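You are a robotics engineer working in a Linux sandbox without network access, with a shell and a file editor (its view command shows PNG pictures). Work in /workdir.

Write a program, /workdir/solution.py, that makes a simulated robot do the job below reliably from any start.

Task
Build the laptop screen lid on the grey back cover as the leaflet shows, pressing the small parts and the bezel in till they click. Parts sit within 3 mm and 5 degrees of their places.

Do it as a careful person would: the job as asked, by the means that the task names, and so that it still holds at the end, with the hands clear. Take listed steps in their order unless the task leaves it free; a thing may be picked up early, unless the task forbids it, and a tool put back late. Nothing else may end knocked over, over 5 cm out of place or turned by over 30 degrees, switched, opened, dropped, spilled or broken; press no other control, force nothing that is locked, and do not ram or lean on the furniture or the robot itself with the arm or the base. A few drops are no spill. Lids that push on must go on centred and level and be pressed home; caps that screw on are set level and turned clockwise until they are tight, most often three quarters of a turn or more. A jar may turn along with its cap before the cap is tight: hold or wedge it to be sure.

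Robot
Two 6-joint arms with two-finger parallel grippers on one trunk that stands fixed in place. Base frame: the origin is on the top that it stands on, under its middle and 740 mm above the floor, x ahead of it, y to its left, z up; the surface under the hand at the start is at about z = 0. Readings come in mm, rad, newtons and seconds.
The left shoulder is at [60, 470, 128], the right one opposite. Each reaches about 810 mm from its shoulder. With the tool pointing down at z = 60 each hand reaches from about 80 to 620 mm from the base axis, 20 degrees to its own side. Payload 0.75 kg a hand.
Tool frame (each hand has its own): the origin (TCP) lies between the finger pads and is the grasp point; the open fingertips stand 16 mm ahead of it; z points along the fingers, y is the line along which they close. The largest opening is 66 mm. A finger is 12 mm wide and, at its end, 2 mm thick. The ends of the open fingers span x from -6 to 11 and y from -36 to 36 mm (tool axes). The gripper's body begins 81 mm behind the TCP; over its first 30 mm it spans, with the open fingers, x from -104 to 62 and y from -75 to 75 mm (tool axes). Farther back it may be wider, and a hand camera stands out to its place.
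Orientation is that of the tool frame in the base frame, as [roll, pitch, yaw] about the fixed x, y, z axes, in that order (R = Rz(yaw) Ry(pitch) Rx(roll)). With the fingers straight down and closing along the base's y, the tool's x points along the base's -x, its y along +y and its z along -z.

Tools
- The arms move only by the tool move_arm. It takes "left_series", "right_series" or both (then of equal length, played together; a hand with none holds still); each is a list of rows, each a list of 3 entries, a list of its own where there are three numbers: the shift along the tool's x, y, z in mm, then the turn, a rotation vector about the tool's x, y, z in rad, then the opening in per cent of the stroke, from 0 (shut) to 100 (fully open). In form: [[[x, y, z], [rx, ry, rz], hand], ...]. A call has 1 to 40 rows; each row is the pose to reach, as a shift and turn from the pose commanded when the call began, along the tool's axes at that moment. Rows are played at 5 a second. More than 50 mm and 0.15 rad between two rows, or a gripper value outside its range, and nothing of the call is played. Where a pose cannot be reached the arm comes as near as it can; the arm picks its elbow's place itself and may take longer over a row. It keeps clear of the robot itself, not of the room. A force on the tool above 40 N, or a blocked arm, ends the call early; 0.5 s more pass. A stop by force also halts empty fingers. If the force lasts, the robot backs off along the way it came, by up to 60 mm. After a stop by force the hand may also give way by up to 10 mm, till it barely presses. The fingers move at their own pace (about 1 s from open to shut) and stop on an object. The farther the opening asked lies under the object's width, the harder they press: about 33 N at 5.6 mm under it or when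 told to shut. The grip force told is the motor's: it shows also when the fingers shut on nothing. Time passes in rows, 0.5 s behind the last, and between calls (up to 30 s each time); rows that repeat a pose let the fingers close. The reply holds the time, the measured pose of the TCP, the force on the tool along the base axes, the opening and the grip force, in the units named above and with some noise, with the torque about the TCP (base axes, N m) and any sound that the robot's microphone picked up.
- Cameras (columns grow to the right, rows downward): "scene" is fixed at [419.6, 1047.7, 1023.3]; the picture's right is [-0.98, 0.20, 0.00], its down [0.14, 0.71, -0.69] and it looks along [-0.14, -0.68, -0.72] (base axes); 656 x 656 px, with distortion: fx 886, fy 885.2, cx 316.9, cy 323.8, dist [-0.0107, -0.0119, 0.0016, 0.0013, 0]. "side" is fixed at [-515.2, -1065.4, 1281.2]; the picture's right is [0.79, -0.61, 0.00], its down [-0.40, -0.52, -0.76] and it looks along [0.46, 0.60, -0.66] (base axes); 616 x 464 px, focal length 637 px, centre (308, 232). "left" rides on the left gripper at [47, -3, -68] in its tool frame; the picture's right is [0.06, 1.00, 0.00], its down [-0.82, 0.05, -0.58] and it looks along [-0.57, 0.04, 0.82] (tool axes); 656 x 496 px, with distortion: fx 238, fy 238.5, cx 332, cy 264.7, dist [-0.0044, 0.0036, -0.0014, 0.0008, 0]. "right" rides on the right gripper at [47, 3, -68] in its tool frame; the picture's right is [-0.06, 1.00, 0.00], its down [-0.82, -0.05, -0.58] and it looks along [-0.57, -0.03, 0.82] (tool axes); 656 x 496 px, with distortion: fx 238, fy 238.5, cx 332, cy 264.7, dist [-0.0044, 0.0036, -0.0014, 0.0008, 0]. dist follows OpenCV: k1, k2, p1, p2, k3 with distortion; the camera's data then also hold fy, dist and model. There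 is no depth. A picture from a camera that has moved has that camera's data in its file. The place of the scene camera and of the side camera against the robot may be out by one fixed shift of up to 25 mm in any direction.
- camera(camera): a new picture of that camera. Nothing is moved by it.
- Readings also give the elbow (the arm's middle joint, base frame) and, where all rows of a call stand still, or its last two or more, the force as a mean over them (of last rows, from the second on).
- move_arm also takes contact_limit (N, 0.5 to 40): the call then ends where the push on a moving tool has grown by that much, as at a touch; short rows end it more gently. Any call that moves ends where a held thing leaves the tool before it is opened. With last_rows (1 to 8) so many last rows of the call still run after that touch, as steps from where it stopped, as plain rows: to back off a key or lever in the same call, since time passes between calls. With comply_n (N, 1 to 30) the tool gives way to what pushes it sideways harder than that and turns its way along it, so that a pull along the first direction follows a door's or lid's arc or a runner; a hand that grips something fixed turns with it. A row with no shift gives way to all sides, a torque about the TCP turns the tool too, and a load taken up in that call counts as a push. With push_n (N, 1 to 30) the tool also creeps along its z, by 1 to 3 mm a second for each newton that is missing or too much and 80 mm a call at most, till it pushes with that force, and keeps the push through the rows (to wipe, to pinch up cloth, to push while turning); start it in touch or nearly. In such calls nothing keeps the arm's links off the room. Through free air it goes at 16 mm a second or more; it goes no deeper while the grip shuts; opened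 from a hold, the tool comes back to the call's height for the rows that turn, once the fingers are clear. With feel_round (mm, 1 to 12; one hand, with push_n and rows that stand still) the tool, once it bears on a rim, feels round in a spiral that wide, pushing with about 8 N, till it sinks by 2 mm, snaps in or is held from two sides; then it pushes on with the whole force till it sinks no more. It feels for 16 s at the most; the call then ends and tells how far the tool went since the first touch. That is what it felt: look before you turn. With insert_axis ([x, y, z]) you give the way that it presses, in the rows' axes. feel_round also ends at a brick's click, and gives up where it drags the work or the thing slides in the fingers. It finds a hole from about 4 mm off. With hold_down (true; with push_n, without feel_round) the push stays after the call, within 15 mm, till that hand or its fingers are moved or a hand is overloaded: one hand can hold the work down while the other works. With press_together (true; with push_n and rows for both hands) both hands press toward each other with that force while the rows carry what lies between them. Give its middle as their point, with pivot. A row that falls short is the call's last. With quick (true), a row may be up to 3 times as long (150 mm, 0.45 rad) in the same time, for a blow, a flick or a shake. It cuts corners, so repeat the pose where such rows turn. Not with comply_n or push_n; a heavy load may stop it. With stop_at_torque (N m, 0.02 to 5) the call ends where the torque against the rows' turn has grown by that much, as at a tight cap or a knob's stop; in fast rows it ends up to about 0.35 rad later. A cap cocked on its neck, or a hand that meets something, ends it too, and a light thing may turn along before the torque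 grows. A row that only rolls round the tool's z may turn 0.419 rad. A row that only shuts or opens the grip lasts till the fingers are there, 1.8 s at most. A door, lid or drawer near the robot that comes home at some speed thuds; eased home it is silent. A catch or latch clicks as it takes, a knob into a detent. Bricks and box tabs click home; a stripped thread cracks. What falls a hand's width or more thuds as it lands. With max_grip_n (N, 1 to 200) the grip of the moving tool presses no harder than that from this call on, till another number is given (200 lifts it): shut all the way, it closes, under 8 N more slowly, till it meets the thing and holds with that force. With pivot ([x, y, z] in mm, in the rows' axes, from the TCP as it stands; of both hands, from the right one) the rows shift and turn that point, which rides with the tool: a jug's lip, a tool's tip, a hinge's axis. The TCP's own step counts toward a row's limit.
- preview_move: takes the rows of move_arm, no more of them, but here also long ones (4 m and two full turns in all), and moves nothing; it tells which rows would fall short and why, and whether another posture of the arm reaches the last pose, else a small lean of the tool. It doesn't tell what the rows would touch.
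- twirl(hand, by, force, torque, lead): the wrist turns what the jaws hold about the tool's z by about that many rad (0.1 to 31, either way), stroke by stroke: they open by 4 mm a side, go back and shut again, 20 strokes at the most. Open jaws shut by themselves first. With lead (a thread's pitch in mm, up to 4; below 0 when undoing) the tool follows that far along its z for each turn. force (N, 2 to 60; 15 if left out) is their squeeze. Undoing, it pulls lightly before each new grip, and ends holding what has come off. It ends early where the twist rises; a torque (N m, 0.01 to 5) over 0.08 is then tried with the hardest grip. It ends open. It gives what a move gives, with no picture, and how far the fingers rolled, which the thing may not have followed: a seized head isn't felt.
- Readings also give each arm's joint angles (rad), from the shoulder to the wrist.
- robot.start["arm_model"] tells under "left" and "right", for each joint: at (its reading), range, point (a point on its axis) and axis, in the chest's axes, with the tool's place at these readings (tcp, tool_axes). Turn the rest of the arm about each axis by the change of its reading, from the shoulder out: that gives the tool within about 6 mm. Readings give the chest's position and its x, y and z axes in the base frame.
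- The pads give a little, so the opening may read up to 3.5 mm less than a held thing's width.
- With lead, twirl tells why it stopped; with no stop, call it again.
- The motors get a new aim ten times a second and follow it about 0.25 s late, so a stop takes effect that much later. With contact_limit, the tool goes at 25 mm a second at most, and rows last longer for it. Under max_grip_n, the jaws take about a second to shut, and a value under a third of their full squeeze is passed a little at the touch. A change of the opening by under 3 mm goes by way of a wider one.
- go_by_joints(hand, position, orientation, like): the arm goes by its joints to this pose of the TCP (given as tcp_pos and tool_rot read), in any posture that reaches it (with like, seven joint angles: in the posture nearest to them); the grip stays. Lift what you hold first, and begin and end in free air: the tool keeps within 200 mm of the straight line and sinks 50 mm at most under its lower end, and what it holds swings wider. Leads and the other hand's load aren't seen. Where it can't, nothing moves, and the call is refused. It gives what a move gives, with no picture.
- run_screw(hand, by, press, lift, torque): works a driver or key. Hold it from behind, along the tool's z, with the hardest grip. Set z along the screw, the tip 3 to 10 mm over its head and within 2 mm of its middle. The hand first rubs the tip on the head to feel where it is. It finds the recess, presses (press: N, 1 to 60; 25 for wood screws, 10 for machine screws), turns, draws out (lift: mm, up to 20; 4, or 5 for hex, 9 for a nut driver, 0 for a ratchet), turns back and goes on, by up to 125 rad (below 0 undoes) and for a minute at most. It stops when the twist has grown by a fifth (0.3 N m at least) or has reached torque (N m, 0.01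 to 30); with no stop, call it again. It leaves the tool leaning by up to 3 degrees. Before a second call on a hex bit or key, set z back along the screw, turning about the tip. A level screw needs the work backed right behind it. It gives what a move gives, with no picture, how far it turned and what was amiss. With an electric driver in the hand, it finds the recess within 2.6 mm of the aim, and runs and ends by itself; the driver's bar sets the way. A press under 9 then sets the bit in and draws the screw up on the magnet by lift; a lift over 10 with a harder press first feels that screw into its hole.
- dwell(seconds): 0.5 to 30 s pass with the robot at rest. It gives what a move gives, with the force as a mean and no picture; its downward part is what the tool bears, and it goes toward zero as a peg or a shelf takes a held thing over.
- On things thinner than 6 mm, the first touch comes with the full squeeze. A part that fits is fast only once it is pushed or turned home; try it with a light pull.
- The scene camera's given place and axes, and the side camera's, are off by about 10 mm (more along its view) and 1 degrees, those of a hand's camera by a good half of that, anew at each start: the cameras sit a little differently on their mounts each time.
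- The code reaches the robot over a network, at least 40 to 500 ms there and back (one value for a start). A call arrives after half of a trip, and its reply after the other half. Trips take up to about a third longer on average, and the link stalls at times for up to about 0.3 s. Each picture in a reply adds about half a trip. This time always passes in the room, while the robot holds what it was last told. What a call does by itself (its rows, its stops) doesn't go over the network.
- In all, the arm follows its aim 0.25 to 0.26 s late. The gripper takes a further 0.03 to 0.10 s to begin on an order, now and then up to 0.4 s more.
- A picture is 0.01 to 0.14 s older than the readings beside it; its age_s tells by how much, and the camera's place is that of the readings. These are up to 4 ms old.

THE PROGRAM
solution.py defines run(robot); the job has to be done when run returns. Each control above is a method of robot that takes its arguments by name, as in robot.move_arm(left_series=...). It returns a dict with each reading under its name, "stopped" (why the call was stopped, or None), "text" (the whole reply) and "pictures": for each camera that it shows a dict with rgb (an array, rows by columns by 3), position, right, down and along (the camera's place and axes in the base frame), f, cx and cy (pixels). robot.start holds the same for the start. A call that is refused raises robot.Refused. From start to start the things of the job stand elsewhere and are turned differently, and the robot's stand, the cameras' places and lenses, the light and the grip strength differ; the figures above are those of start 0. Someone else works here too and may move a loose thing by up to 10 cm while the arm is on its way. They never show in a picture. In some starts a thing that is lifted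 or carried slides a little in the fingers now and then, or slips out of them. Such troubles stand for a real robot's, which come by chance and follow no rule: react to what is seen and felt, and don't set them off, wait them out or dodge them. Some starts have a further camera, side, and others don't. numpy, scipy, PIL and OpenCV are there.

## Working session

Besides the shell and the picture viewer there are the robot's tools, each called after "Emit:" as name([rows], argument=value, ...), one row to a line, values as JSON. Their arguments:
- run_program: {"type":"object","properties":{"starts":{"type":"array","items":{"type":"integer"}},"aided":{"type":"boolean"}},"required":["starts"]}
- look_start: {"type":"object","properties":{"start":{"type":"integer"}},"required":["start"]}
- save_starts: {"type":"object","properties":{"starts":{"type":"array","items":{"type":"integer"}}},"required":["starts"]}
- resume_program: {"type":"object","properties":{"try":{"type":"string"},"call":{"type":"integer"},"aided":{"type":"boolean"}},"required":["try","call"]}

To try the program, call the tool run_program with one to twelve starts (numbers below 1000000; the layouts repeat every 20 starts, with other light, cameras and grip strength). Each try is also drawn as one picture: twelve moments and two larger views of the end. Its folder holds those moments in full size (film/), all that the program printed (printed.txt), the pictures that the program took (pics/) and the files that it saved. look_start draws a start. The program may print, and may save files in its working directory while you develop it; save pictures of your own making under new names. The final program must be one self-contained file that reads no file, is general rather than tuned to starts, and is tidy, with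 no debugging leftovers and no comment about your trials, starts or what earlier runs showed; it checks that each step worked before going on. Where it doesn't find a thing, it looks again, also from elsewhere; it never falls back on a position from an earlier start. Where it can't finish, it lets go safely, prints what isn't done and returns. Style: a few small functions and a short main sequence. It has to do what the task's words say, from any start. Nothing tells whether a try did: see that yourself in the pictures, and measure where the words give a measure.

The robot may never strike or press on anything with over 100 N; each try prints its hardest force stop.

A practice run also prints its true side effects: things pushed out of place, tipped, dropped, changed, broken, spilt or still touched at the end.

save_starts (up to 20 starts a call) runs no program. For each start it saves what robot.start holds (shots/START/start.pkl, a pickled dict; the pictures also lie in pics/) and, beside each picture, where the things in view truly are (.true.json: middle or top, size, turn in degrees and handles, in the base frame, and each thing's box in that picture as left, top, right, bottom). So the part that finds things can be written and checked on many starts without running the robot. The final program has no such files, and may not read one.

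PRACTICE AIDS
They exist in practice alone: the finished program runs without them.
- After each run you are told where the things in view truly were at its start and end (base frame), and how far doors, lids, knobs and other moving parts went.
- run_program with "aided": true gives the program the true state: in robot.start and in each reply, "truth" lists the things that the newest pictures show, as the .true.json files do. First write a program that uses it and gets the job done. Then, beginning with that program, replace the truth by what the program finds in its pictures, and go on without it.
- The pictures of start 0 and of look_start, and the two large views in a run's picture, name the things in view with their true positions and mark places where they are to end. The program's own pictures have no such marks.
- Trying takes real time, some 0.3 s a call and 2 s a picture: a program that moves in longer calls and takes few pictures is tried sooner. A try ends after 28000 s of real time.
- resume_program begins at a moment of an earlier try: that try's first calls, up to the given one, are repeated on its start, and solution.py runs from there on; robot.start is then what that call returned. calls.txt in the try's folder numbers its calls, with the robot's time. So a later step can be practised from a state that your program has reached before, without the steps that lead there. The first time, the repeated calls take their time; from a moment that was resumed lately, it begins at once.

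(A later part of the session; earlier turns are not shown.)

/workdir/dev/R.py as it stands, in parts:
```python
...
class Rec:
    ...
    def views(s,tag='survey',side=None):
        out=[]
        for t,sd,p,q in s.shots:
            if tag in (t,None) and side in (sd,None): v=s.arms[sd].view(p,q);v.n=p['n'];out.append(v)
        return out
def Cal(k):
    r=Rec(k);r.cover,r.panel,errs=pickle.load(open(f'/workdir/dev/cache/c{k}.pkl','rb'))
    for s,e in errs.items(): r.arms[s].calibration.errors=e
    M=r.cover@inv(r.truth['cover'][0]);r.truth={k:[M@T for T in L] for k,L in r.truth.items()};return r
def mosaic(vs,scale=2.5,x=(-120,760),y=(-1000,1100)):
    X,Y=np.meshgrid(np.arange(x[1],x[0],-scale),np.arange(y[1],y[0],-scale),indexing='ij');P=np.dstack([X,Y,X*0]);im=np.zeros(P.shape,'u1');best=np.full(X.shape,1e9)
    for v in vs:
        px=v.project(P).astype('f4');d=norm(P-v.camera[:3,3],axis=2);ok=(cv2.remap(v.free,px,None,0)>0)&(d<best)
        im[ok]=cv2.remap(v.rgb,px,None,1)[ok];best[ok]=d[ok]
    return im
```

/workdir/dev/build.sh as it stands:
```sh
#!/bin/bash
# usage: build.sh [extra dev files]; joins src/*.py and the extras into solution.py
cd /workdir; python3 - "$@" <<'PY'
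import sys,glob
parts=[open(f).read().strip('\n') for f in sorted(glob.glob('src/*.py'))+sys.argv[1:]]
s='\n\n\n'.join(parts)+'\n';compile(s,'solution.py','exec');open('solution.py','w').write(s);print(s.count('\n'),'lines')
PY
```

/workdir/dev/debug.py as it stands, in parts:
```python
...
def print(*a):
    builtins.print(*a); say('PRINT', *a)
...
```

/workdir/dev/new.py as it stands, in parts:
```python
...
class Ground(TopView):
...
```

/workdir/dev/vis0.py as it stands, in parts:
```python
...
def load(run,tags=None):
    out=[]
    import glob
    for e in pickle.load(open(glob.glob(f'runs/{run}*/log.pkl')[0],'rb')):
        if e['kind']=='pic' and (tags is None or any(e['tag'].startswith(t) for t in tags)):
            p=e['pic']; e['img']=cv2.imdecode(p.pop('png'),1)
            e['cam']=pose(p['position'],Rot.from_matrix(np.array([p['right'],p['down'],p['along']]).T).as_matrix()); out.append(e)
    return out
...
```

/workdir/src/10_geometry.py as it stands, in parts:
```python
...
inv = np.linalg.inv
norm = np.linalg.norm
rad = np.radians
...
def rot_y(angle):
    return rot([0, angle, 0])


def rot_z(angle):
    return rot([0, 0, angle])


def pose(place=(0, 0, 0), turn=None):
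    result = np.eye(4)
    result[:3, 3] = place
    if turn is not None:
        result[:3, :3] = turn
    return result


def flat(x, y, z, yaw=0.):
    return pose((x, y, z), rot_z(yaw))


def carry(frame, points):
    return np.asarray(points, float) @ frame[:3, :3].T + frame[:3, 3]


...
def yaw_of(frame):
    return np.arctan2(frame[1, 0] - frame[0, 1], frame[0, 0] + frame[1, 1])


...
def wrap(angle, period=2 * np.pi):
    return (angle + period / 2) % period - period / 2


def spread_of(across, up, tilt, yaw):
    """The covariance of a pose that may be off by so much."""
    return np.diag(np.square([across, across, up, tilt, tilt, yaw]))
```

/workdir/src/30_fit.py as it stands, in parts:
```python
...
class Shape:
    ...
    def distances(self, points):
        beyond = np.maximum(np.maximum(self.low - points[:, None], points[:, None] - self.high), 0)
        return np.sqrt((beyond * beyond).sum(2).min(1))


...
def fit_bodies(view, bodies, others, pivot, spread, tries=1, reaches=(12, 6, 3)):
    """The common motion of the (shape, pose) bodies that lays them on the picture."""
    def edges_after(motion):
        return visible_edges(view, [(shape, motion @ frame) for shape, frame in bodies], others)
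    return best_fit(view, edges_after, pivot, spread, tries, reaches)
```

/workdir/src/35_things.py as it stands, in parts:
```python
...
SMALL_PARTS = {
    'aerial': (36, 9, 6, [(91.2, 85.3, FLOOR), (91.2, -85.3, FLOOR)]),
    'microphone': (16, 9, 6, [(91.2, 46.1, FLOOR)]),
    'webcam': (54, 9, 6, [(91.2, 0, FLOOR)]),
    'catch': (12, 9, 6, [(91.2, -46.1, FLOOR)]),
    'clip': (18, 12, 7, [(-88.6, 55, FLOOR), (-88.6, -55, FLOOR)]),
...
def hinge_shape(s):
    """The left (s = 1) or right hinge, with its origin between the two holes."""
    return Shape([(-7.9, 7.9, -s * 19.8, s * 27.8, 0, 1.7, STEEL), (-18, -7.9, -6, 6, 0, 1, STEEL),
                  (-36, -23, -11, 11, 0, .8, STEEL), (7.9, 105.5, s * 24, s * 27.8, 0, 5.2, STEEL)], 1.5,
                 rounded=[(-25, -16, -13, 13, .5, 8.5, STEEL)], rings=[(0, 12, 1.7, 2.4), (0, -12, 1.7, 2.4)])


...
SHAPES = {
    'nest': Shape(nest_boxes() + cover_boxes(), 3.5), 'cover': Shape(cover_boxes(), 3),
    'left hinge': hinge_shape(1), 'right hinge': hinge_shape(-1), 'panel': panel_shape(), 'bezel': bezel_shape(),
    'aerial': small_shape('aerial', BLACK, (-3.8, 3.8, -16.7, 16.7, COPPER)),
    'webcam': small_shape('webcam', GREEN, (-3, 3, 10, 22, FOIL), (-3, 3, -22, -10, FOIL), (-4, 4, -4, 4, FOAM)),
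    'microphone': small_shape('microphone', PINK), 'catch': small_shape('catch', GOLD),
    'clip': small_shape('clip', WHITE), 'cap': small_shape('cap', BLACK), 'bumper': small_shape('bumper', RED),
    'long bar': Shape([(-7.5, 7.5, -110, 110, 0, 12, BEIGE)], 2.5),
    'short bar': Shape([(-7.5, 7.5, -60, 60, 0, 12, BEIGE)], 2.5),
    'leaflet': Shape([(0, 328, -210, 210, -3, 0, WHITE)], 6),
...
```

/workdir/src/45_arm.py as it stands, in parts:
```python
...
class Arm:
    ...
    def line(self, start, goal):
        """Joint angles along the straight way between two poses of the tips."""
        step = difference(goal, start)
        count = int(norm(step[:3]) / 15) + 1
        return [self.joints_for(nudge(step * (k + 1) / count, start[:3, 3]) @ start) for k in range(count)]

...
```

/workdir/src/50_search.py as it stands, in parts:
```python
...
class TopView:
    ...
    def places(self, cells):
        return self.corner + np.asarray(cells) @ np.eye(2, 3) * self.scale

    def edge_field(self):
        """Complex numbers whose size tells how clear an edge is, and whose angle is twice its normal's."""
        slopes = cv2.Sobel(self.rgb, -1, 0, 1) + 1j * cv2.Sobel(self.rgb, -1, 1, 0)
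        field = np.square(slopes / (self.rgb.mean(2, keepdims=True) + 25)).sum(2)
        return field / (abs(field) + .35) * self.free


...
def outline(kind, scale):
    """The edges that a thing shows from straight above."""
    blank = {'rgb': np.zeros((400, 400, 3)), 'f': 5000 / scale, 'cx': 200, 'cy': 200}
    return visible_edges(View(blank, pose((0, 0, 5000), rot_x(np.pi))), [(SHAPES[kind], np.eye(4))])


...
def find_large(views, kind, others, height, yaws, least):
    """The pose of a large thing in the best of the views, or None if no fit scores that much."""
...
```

View /workdir/view/v.png

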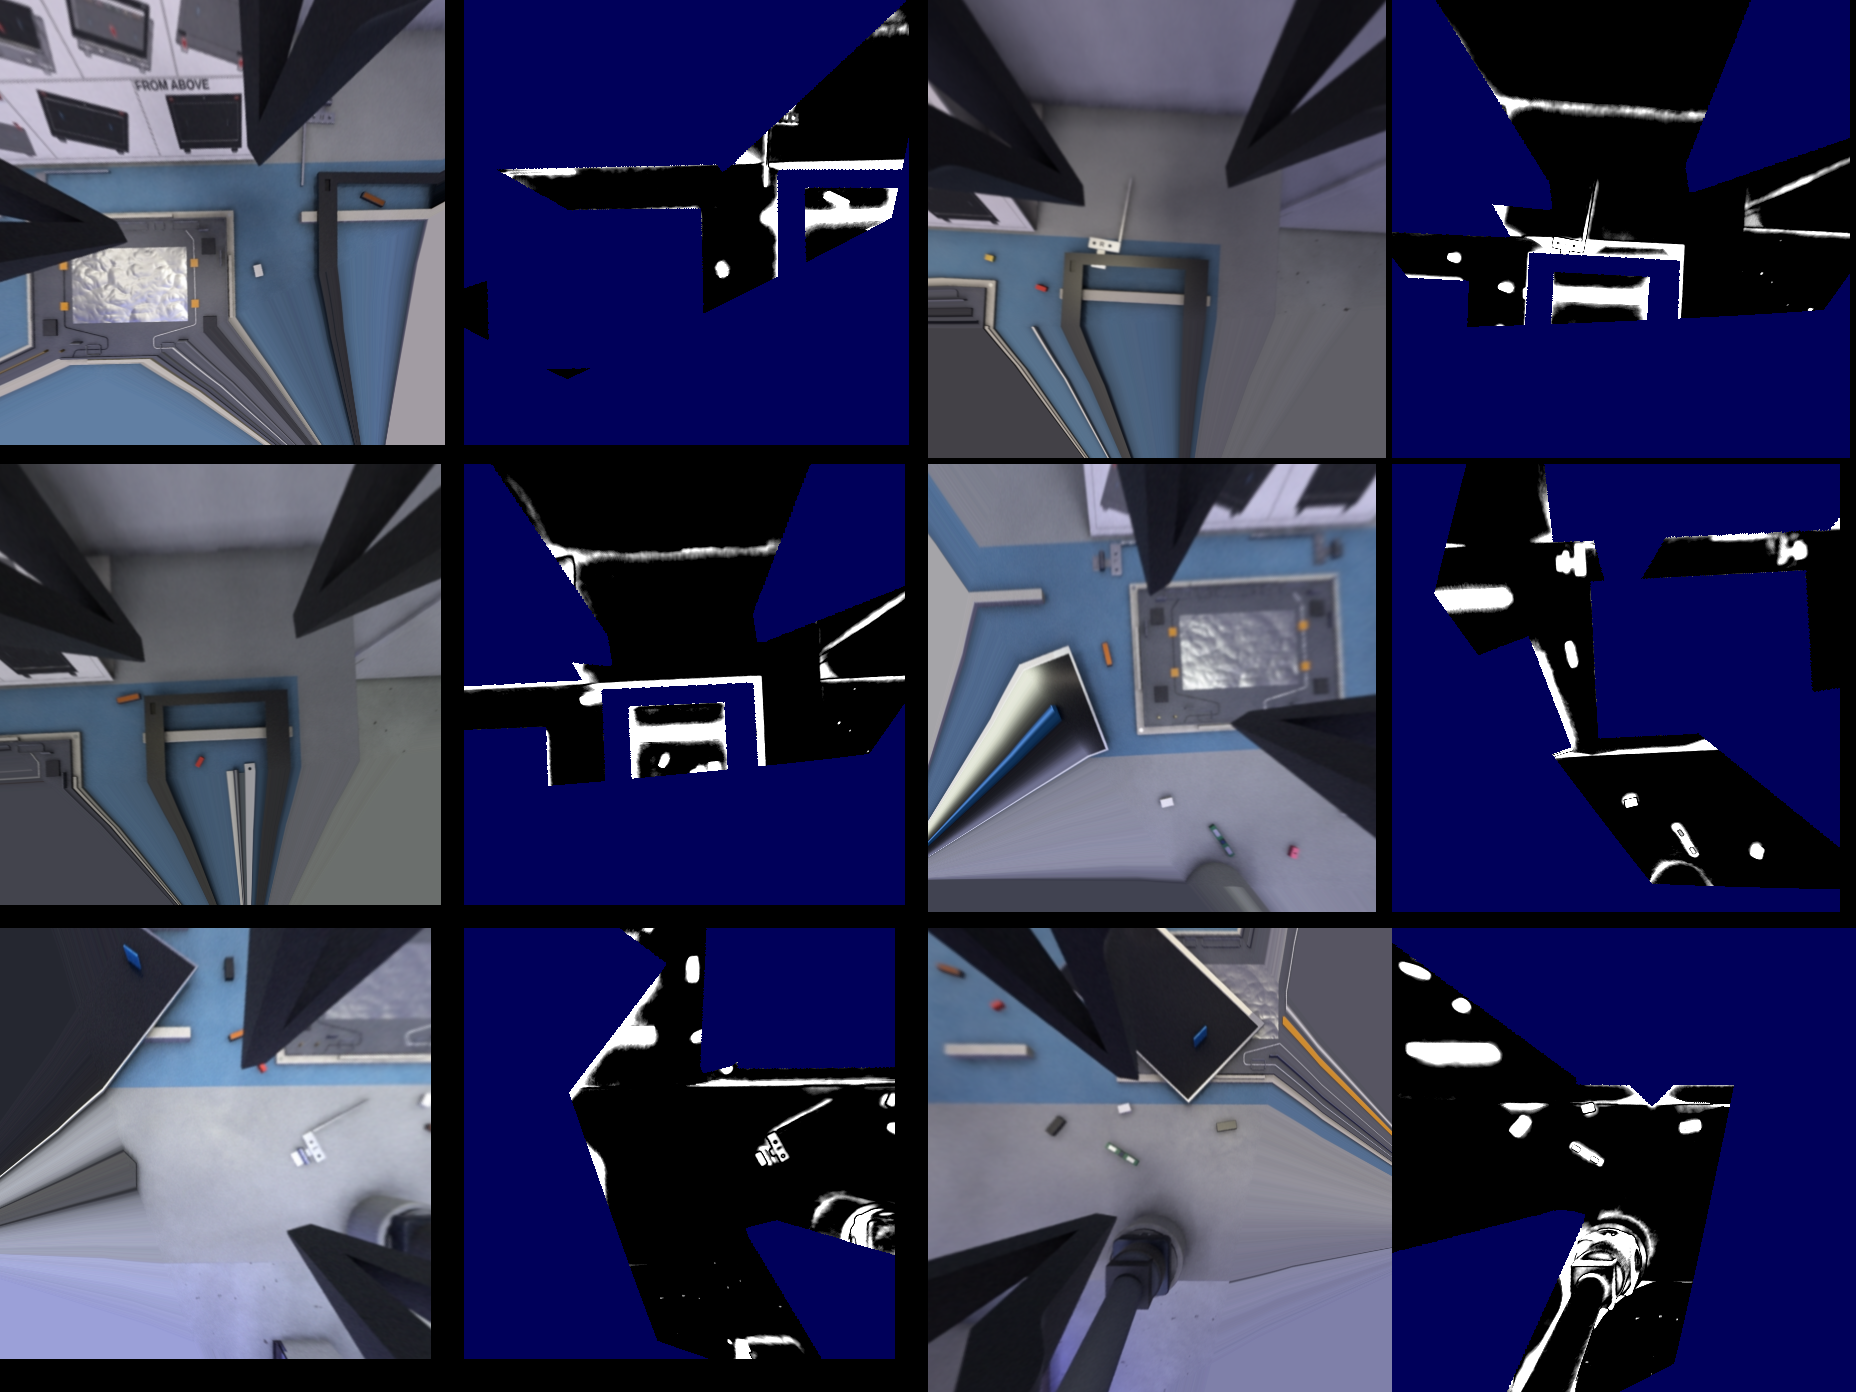

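```bash
cd /workdir/dev && cat >> new.py <<'EOF'
        s.field = s.edge_field()
        hue, s.saturation, _ = cv2.split(cv2.cvtColor(s.rgb / 255, cv2.COLOR_RGB2HSV)); s.hue = wrap(hue, 360)
        inner = carry(inv(cover), places)
        s.area = (places[..., 0] > -30) & (inner[..., 0] < 300) & (abs(inner[..., 1]) < 580)
        for c, r in (((0,0),50),((60,470),118),((60,-470),118)): s.area &= norm(places[..., :2] - c, axis=2) > r
    def looks_like(s, kind):
        like = s.stands_out * s.area
        for values, (low, high) in zip((s.hue, s.saturation, s.brightness), LOOKS.get(kind, ())):
            like = like * (values >= low) * (values <= high)
        return like
ANY=(-180,180)
LOOKS={'microphone':((-50,-7.5),(.3,1),ANY),'bumper':((-7.5,11),(.35,1),ANY),'aerial':((5,62),(.2,1),ANY),'catch':((28,66),(.22,1),ANY),
 'clip':(ANY,(0,.2),(.15,9)),'cap':(ANY,(0,.55),(-9,-.1)),'long bar':(ANY,(0,.22),(.1,9)),'short bar':(ANY,(0,.22),(.1,9)),
 'left hinge':(ANY,(0,.3),(-.6,9)),'right hinge':(ANY,(0,.3),(-.6,9))}
@functools.lru_cache(None)
def stencil(kind):
    shape, edges = SHAPES[kind], outline(kind, 1.5)
    dice = np.random.default_rng(0)
    points = dice.uniform(shape.low.min(0), shape.high.max(0), (2000, 3)) * [1, 1, 0] + [0, 0, .6]
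    inside = points[shape.distances(points) == 0][:30]
    weights = 1 / np.maximum(norm(edges.points, axis=1), 35 if 'hinge' in kind else 200) ** 2
    chosen = dice.choice(len(weights), 70, len(weights) < 70, weights / weights.sum())
    return inside, edges.points[chosen], np.arctan2(edges.along[chosen, 1], edges.along[chosen, 0])
def match_small(g, kind):
    inside, rim, slopes = stencil(kind)
    like = g.looks_like(kind).astype('f4'); n = like.shape[1]
    likely = cv2.blur(like, (7, 7) if kind not in SMALL_PARTS else (3, 3)) > .55
    centres = np.flatnonzero(likely & (np.indices(like.shape).sum(0) % 2 == 0))[:, None]
    if not len(centres): return []
    like = like + .4 * (g.free == 0)
    yaws = np.arange(0, 2 * np.pi if 'hinge' in kind else np.pi, max(3 / SHAPES[kind].size[1], .04)); scores = []
    for yaw in yaws:
        offsets = lambda points: (points @ rot_z(yaw).T / g.scale).round().astype(int) @ [n, 1, 0]
        edge = (g.field.take(centres + offsets(rim), mode='clip') @ -np.exp(-2j * (yaw + slopes)).astype('c8')).real / len(rim)
        scores.append(edge * like.take(centres + offsets(inside), mode='clip').mean(1))
    scores = np.array(scores); best = scores.max(0); places = g.places(np.c_[np.divmod(centres, n)]); out = []
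    while len(out) < 3 and best.max() > .1:
        i = best.argmax(); out.append((best[i], flat(*places[i, :2], 0, yaws[scores[:, i].argmax()]))); best = best * (SHAPES[kind].distances(carry(inv(out[-1][1]), places)) > 8)
    return out
EOF
cat > t.py <<'EOF'
from new import *
KINDS=['long bar','short bar','left hinge','right hinge']+list(SMALL_PARTS)
for k in map(int,sys.argv[1:]):
    r=Cal(k);t=time.time();vs=[v for v in r.views() if v.camera[1,3]<560];known=[(SHAPES['nest'],r.cover),(SHAPES['panel'],r.panel)]
    bez,_=find_large([v for v in vs if v.camera[1,3]<-150],'bezel',known,12,rad(np.arange(75,106,3)),.65);known.append((SHAPES['bezel'],bez))
    L=r.cover@pose((190,0,0),rot_y(-rad(54)));known.append((SHAPES['leaflet'],L));t=time.time();out=[];tm=0
    for v in vs:
        g=Ground(v,known,r.cover)
        for kind in KINDS:
            t1=time.time();ms=match_small(g,kind);tm+=time.time()-t1
            for s,T in ms:
                f=fit_bodies(v,[(SHAPES[kind],T)],known[1:3],T[:3,3],spread_of(3,.7,.005,.06),1,(6,3));out.append((kind,v.n,s,f.score,f.support,f.motion@T))
    r.truth['long bar']=[r.cover@pose((15+x,-365,0)) for x in (-85,85)];r.truth['short bar']=[r.cover@pose((15+x,345,0)) for x in (-85,85)]
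    pickle.dump((out,r.truth,known),open(f'cache/S{k}.pkl','wb'));print(k,round(time.time()-t),round(tm),flush=True)
EOF
export OMP_NUM_THREADS=1 OPENBLAS_NUM_THREADS=1; (timeout 560 python3 t.py $(seq 40 49) > /tmp/a.txt 2>&1 &  timeout 560 python3 t.py $(seq 50 59) > /tmp/b.txt 2>&1; wait); cat /tmp/a.txt /tmp/b.txt | tr '\n' ';'
cat > u.py <<'EOF'
from new import *
for k in range(40,60):
    out,truth,known=pickle.load(open(f'cache/S{k}.pkl','rb'));line=[]
    def near(kind,T,U): d=(inv(U)@T)[:2,3]; return abs(d[0])<10 and abs(d[1])<(80 if 'bar' in kind else 10) and abs(wrap(yaw_of(T)-yaw_of(U),2*np.pi if 'hinge' in kind else np.pi))<(.4 if kind!='catch' else 9)
    for kind in ['long bar','short bar','left hinge','right hinge']+list(SMALL_PARTS):
        C=[(s*f,T) for kd,n,s,f,sup,T in out if kd==kind]
        good=[max([s for s,T in C if near(kind,T,U)],default=0) for U in truth[kind]]
        def onother(T): return any(SHAPES[kd].distances(carry(inv(U),T[None,:3,3]))[0]<6 for kd,L in truth.items() if kd not in ('panel','bezel','cover') for U in L)
        bad=max([s for s,T in C if not any(near(kind,T,U) for U in truth[kind]) and not onother(T)],default=0);bad2=max([s for s,T in C if not any(near(kind,T,U) for U in truth[kind]) and onother(T)],default=0)
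        line.append(kind[:3]+' '+','.join(f'{100*g:.0f}' for g in good)+f'/{100*bad:.0f},{100*bad2:.0f}')
    print(k,' '.join(line))
EOF
python3 u.py
```

```text
40 9 4;41 6 3;42 6 3;43 10 4;44 9 4;45 9 4;46 10 4;47 10 4;48 10 4;49 10 5;50 8 3;51 9 4;52 6 2;53 8 3;54 10 4;55 9 4;56 10 4;57 11 5;58 11 5;59 10 4;40 lon 39,46/17,21 sho 47,88/27,82 lef 64/2,10 rig 49/5,11 aer 64,66/0,6 mic 62/0,6 web 43/13,15 cat 65/0,48 cli 84,0/8,52 cap 65,63/22,37 bum 67,60/0,14
41 lon 22,34/12,17 sho 0,82/18,74 lef 44/8,11 rig 29/4,11 aer 66,68/0,0 mic 57/0,0 web 50/19,23 cat 60/0,51 cli 69,72/7,43 cap 67,68/24,24 bum 52,49/0,0
42 lon 20,35/14,16 sho 0,80/21,83 lef 48/3,10 rig 48/5,10 aer 64,57/0,4 mic 43/0,28 web 46/23,14 cat 69/0,41 cli 75,68/0,42 cap 68,67/17,28 bum 53,28/0,0
43 lon 19,38/19,20 sho 41,82/21,84 lef 16/4,11 rig 64/4,7 aer 71,62/0,0 mic 67/0,7 web /17,20 cat 60/0,9 cli 73,66/40,50 cap 66,76/17,29 bum 52,70/0,0
44 lon 36,39/14,24 sho 89,81/18,76 lef 61/3,9 rig 45/6,20 aer 69,69/0,0 mic 62/0,11 web 42/16,21 cat 55/0,43 cli 75,0/38,49 cap 63,75/16,34 bum 63,57/0,0
45 lon 37,26/3,11 sho 41,30/19,81 lef 17/5,6 rig 37/7,12 aer 68,67/0,3 mic 65/0,17 web 55/19,22 cat 58/0,48 cli 60,85/13,45 cap 75,64/21,33 bum 66,57/0,0
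46 lon 31,41/10,17 sho 0,89/20,82 lef 58/5,8 rig 50/5,12 aer 63,71/0,4 mic 69/0,29 web 58/13,18 cat 58/0,0 cli 74,72/15,47 cap 71,66/19,33 bum 64,55/0,0
47 lon 31,37/13,20 sho 58,84/21,76 lef 49/0,8 rig 51/4,11 aer 69,66/0,4 mic 55/0,0 web 51/14,18 cat 63/0,53 cli 69,67/5,42 cap 68,66/22,28 bum 51/0,0
48 lon 24,47/6,27 sho 68,0/13,84 lef 61/5,9 rig 48/8,10 aer 68,71/0,0 mic 73/0,18 web 53/15,24 cat 61/0,49 cli 71,68/12,54 cap 68,59/27,30 bum 53,46/0,0
49 lon 28,27/13,16 sho 0,89/20,51 lef 69/4,20 rig 46/6,16 aer 76,70/14,15 mic 62/0,0 web 62/18,29 cat 57/24,40 cli 81,68/16,48 cap 74,69/27,31 bum 62,0/0,0
50 lon 39,35/19,22 sho 52,86/25,77 lef 57/3,7 rig 49/2,15 aer 71,67/0,3 mic 78/0,0 web 50/14,19 cat 67/0,44 cli 75,65/11,44 cap 74,74/19,28 bum 56,57/0,0
51 lon 46,40/22,24 sho 87,57/25,76 lef 45/7,12 rig 47/7,9 aer 69,16/0,5 mic 67/0,11 web 45/22,18 cat 64/0,12 cli 77/37,43 cap 74,73/19,33 bum 59,44/0,0
52 lon 27,35/7,9 sho 17,51/12,78 lef 49/5,10 rig 54/6,10 aer 64,66/0,0 mic 65/0,30 web 46/17,20 cat 46/0,48 cli 0,74/0,40 cap 67,0/20,30 bum 46,62/0,5
53 lon 35,26/12,17 sho 78,83/18,78 lef 44/6,11 rig 62/5,13 aer 69,61/0,0 mic 60/0,21 web 43/18,17 cat 48/0,36 cli 82,78/0,45 cap 67,64/16,33 bum 51,55/0,0
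54 lon 21,40/17,21 sho 49,81/21,85 lef 0/4,10 rig 56/5,10 aer 65,68/0,0 mic 61/0,15 web 47/15,22 cat 58/0,43 cli 70,75/0,49 cap 65,74/17,34 bum 57,60/0,0
55 lon 25,46/20,26 sho 0,83/21,82 lef 18/7,9 rig 0/6,9 aer 75,64/4,4 mic 0/0,0 web 0/16,18 cat 62/0,39 cli 68,74/13,41 cap 48,76/27,38 bum 53/0,0
56 lon 36,40/25,25 sho 54,79/27,83 lef 65/5,14 rig 28/9,8 aer 73,74/0,4 mic 69/0,0 web 62/13,20 cat 66/0,0 cli 73/20,39 cap 58,0/20,34 bum 67/0,0
57 lon 40,41/22,15 sho 79,45/23,82 lef 42/0,6 rig 19/3,6 aer 68,66/0,0 mic 59/0,0 web 0/13,22 cat 55/0,37 cli 74,52/4,44 cap 60,0/19,28 bum 63,58/0,14
58 lon 37,35/11,21 sho 71,85/16,73 lef 59/9,9 rig 78/5,20 aer 66,63/0,14 mic 66/0,12 web 62/11,22 cat 45/0,33 cli 70,68/8,56 cap 73,66/27,24 bum 55,53/0,0
59 lon 31,42/16,23 sho 50,89/25,82 lef 60/4,6 rig 20/5,14 aer 68,70/0,0 mic 22/11,10 web 51/15,18 cat 48/0,35 cli 64,66/5,42 cap 75,66/17,31 bum 53,0/0,0
```

```bash
cd /workdir
grep -h -i "heard" -r runs/011_start8/out.txt runs/010_start8/out.txt | cut -c1-260 | head -8; grep -h -B3 -A2 "left the tool" -r runs/01*/out.txt | cut -c1-330 | head -30; python3 - <<'EOF'
import pickle
d=pickle.load(open('/workdir/shots/0/start.pkl','rb'));print(d.keys());print(d['text'][-900:])
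EOF
```

```text
[148 277s]   TEXT left joints allow a turn about the tool's z of: [5.236, -0.698] | heard: snap | stops so far: 2, the hardest at 45 N
[150 281s]   TEXT left joints allow a turn about the tool's z of: [5.236, -0.698] | heard: pop | stops so far: 3, the hardest at 45 N | stopped in row 7 (left hand): the force on the tool passed its limit at 45 N (the readings are from after the stop); the com
[197 346s]   TEXT right joints allow a turn about the tool's z of: [3.84, -2.269] | heard: snap | stops so far: 3, the hardest at 45 N
[199 351s]   TEXT right joints allow a turn about the tool's z of: [3.84, -2.269] | heard: pop | stops so far: 4, the hardest at 45 N | stopped in row 7 (right hand): the force on the tool passed its limit at 41 N (the readings are from after the stop); the co
[268 442s]   TEXT right joints allow a turn about the tool's z of: [0.524, -5.411] | heard: snap | stops so far: 4, the hardest at 45 N
[270 446s]   TEXT right joints allow a turn about the tool's z of: [0.524, -5.411] | heard: pop | stops so far: 5, the hardest at 45 N | stopped in row 8 (right hand): the force on the tool passed its limit at 40 N (the readings are from after the stop); the c
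[306 506s]   TEXT right joints allow a turn about the tool's z of: [0.524, -5.411] | heard: snap | stops so far: 5, the hardest at 45 N
[309 513s]   TEXT right joints allow a turn about the tool's z of: [0.524, -5.411] | heard: pop | stops so far: 6, the hardest at 45 N | stopped in row 8 (right hand): the force on the tool passed its limit at 40 N (the readings are from after the stop); the c
[31 95s] measure right hinge 0.7 [-0.3  0.2 -0.4 -0.   0.   0.2] [ 150.8 -134.6   -0.3    0.     0.    90.2]
[34 101s] at grasp [ 0.5  0.6  0.6 -0.2  0.1 -0. ] bias [ 0.   0.5 -0.8  0.3 -0.5  0.6]
[35 102s] width 24.8 32.8
[36 104s]   TEXT stopped in row 6 (right hand): the held thing left the tool; the commanded pose is now the measured one
[36 104s] TROUBLE the right arm was stopped: stopped in row 6 (right hand): the held thing left the tool; the commanded pose is now the measured one
[38 108s] ===== left hinge left [-20.5   0.    2.5   0.    0.  180. ] [253.9 112.2  11.5   0.    0.  180. ]
[41 118s] measure left hinge 0.83 [-0.2 -0.4 -0.   0.   0.   0.1] [150.8 134.6  -0.   -0.    0.  -89.9]
dict_keys(['stopped', 'text', 't', 'left_tcp_pos', 'left_tool_rot', 'left_force', 'left_wrist_torque', 'left_width', 'left_grasp_force', 'left_joint angles', 'left_elbow', 'right_tcp_pos', 'right_tool_rot', 'right_force', 'right_wrist_torque', 'right_width', 'right_grasp_force', 'right_joint angles', 'right_elbow', 'chest position', 'chest axes', 'pictures', 'arm_model'])
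t: 0.0
left_tcp_pos: [310.4, 169.2, 252.4]
left_tool_rot: [3.126, -0.014, 3.136]
left_force: [0.5, 0.9, -0.6]
left_wrist_torque: [0.01, -0.02, -0.03]
left_width: 66.0
left_grasp_force: 0.1
left_joint angles: [0.876, 0.129, 0.0, 1.326, 0.0, 1.707, 0.871]
left_elbow: [122.9, 395.0, 418.0]
right_tcp_pos: [331.6, -116.2, 209.2]
right_tool_rot: [-3.124, -0.016, -3.133]
right_force: [0.7, -1.2, -0.2]
right_wrist_torque: [0.0, -0.01, 0.03]
right_width: 66.0
right_grasp_force: 0.0
right_joint angles: [0.915, 0.321, 0.0, 1.199, 0.002, 1.646, 0.906]
right_elbow: [152.0, -349.8, 393.9]
chest position: [0.1, 0.0, 127.8]
chest axes: [[1.0, 0.0, 0.0], [0.0, 1.0, 0.0], [0.0, 0.0, 1.0]]
```

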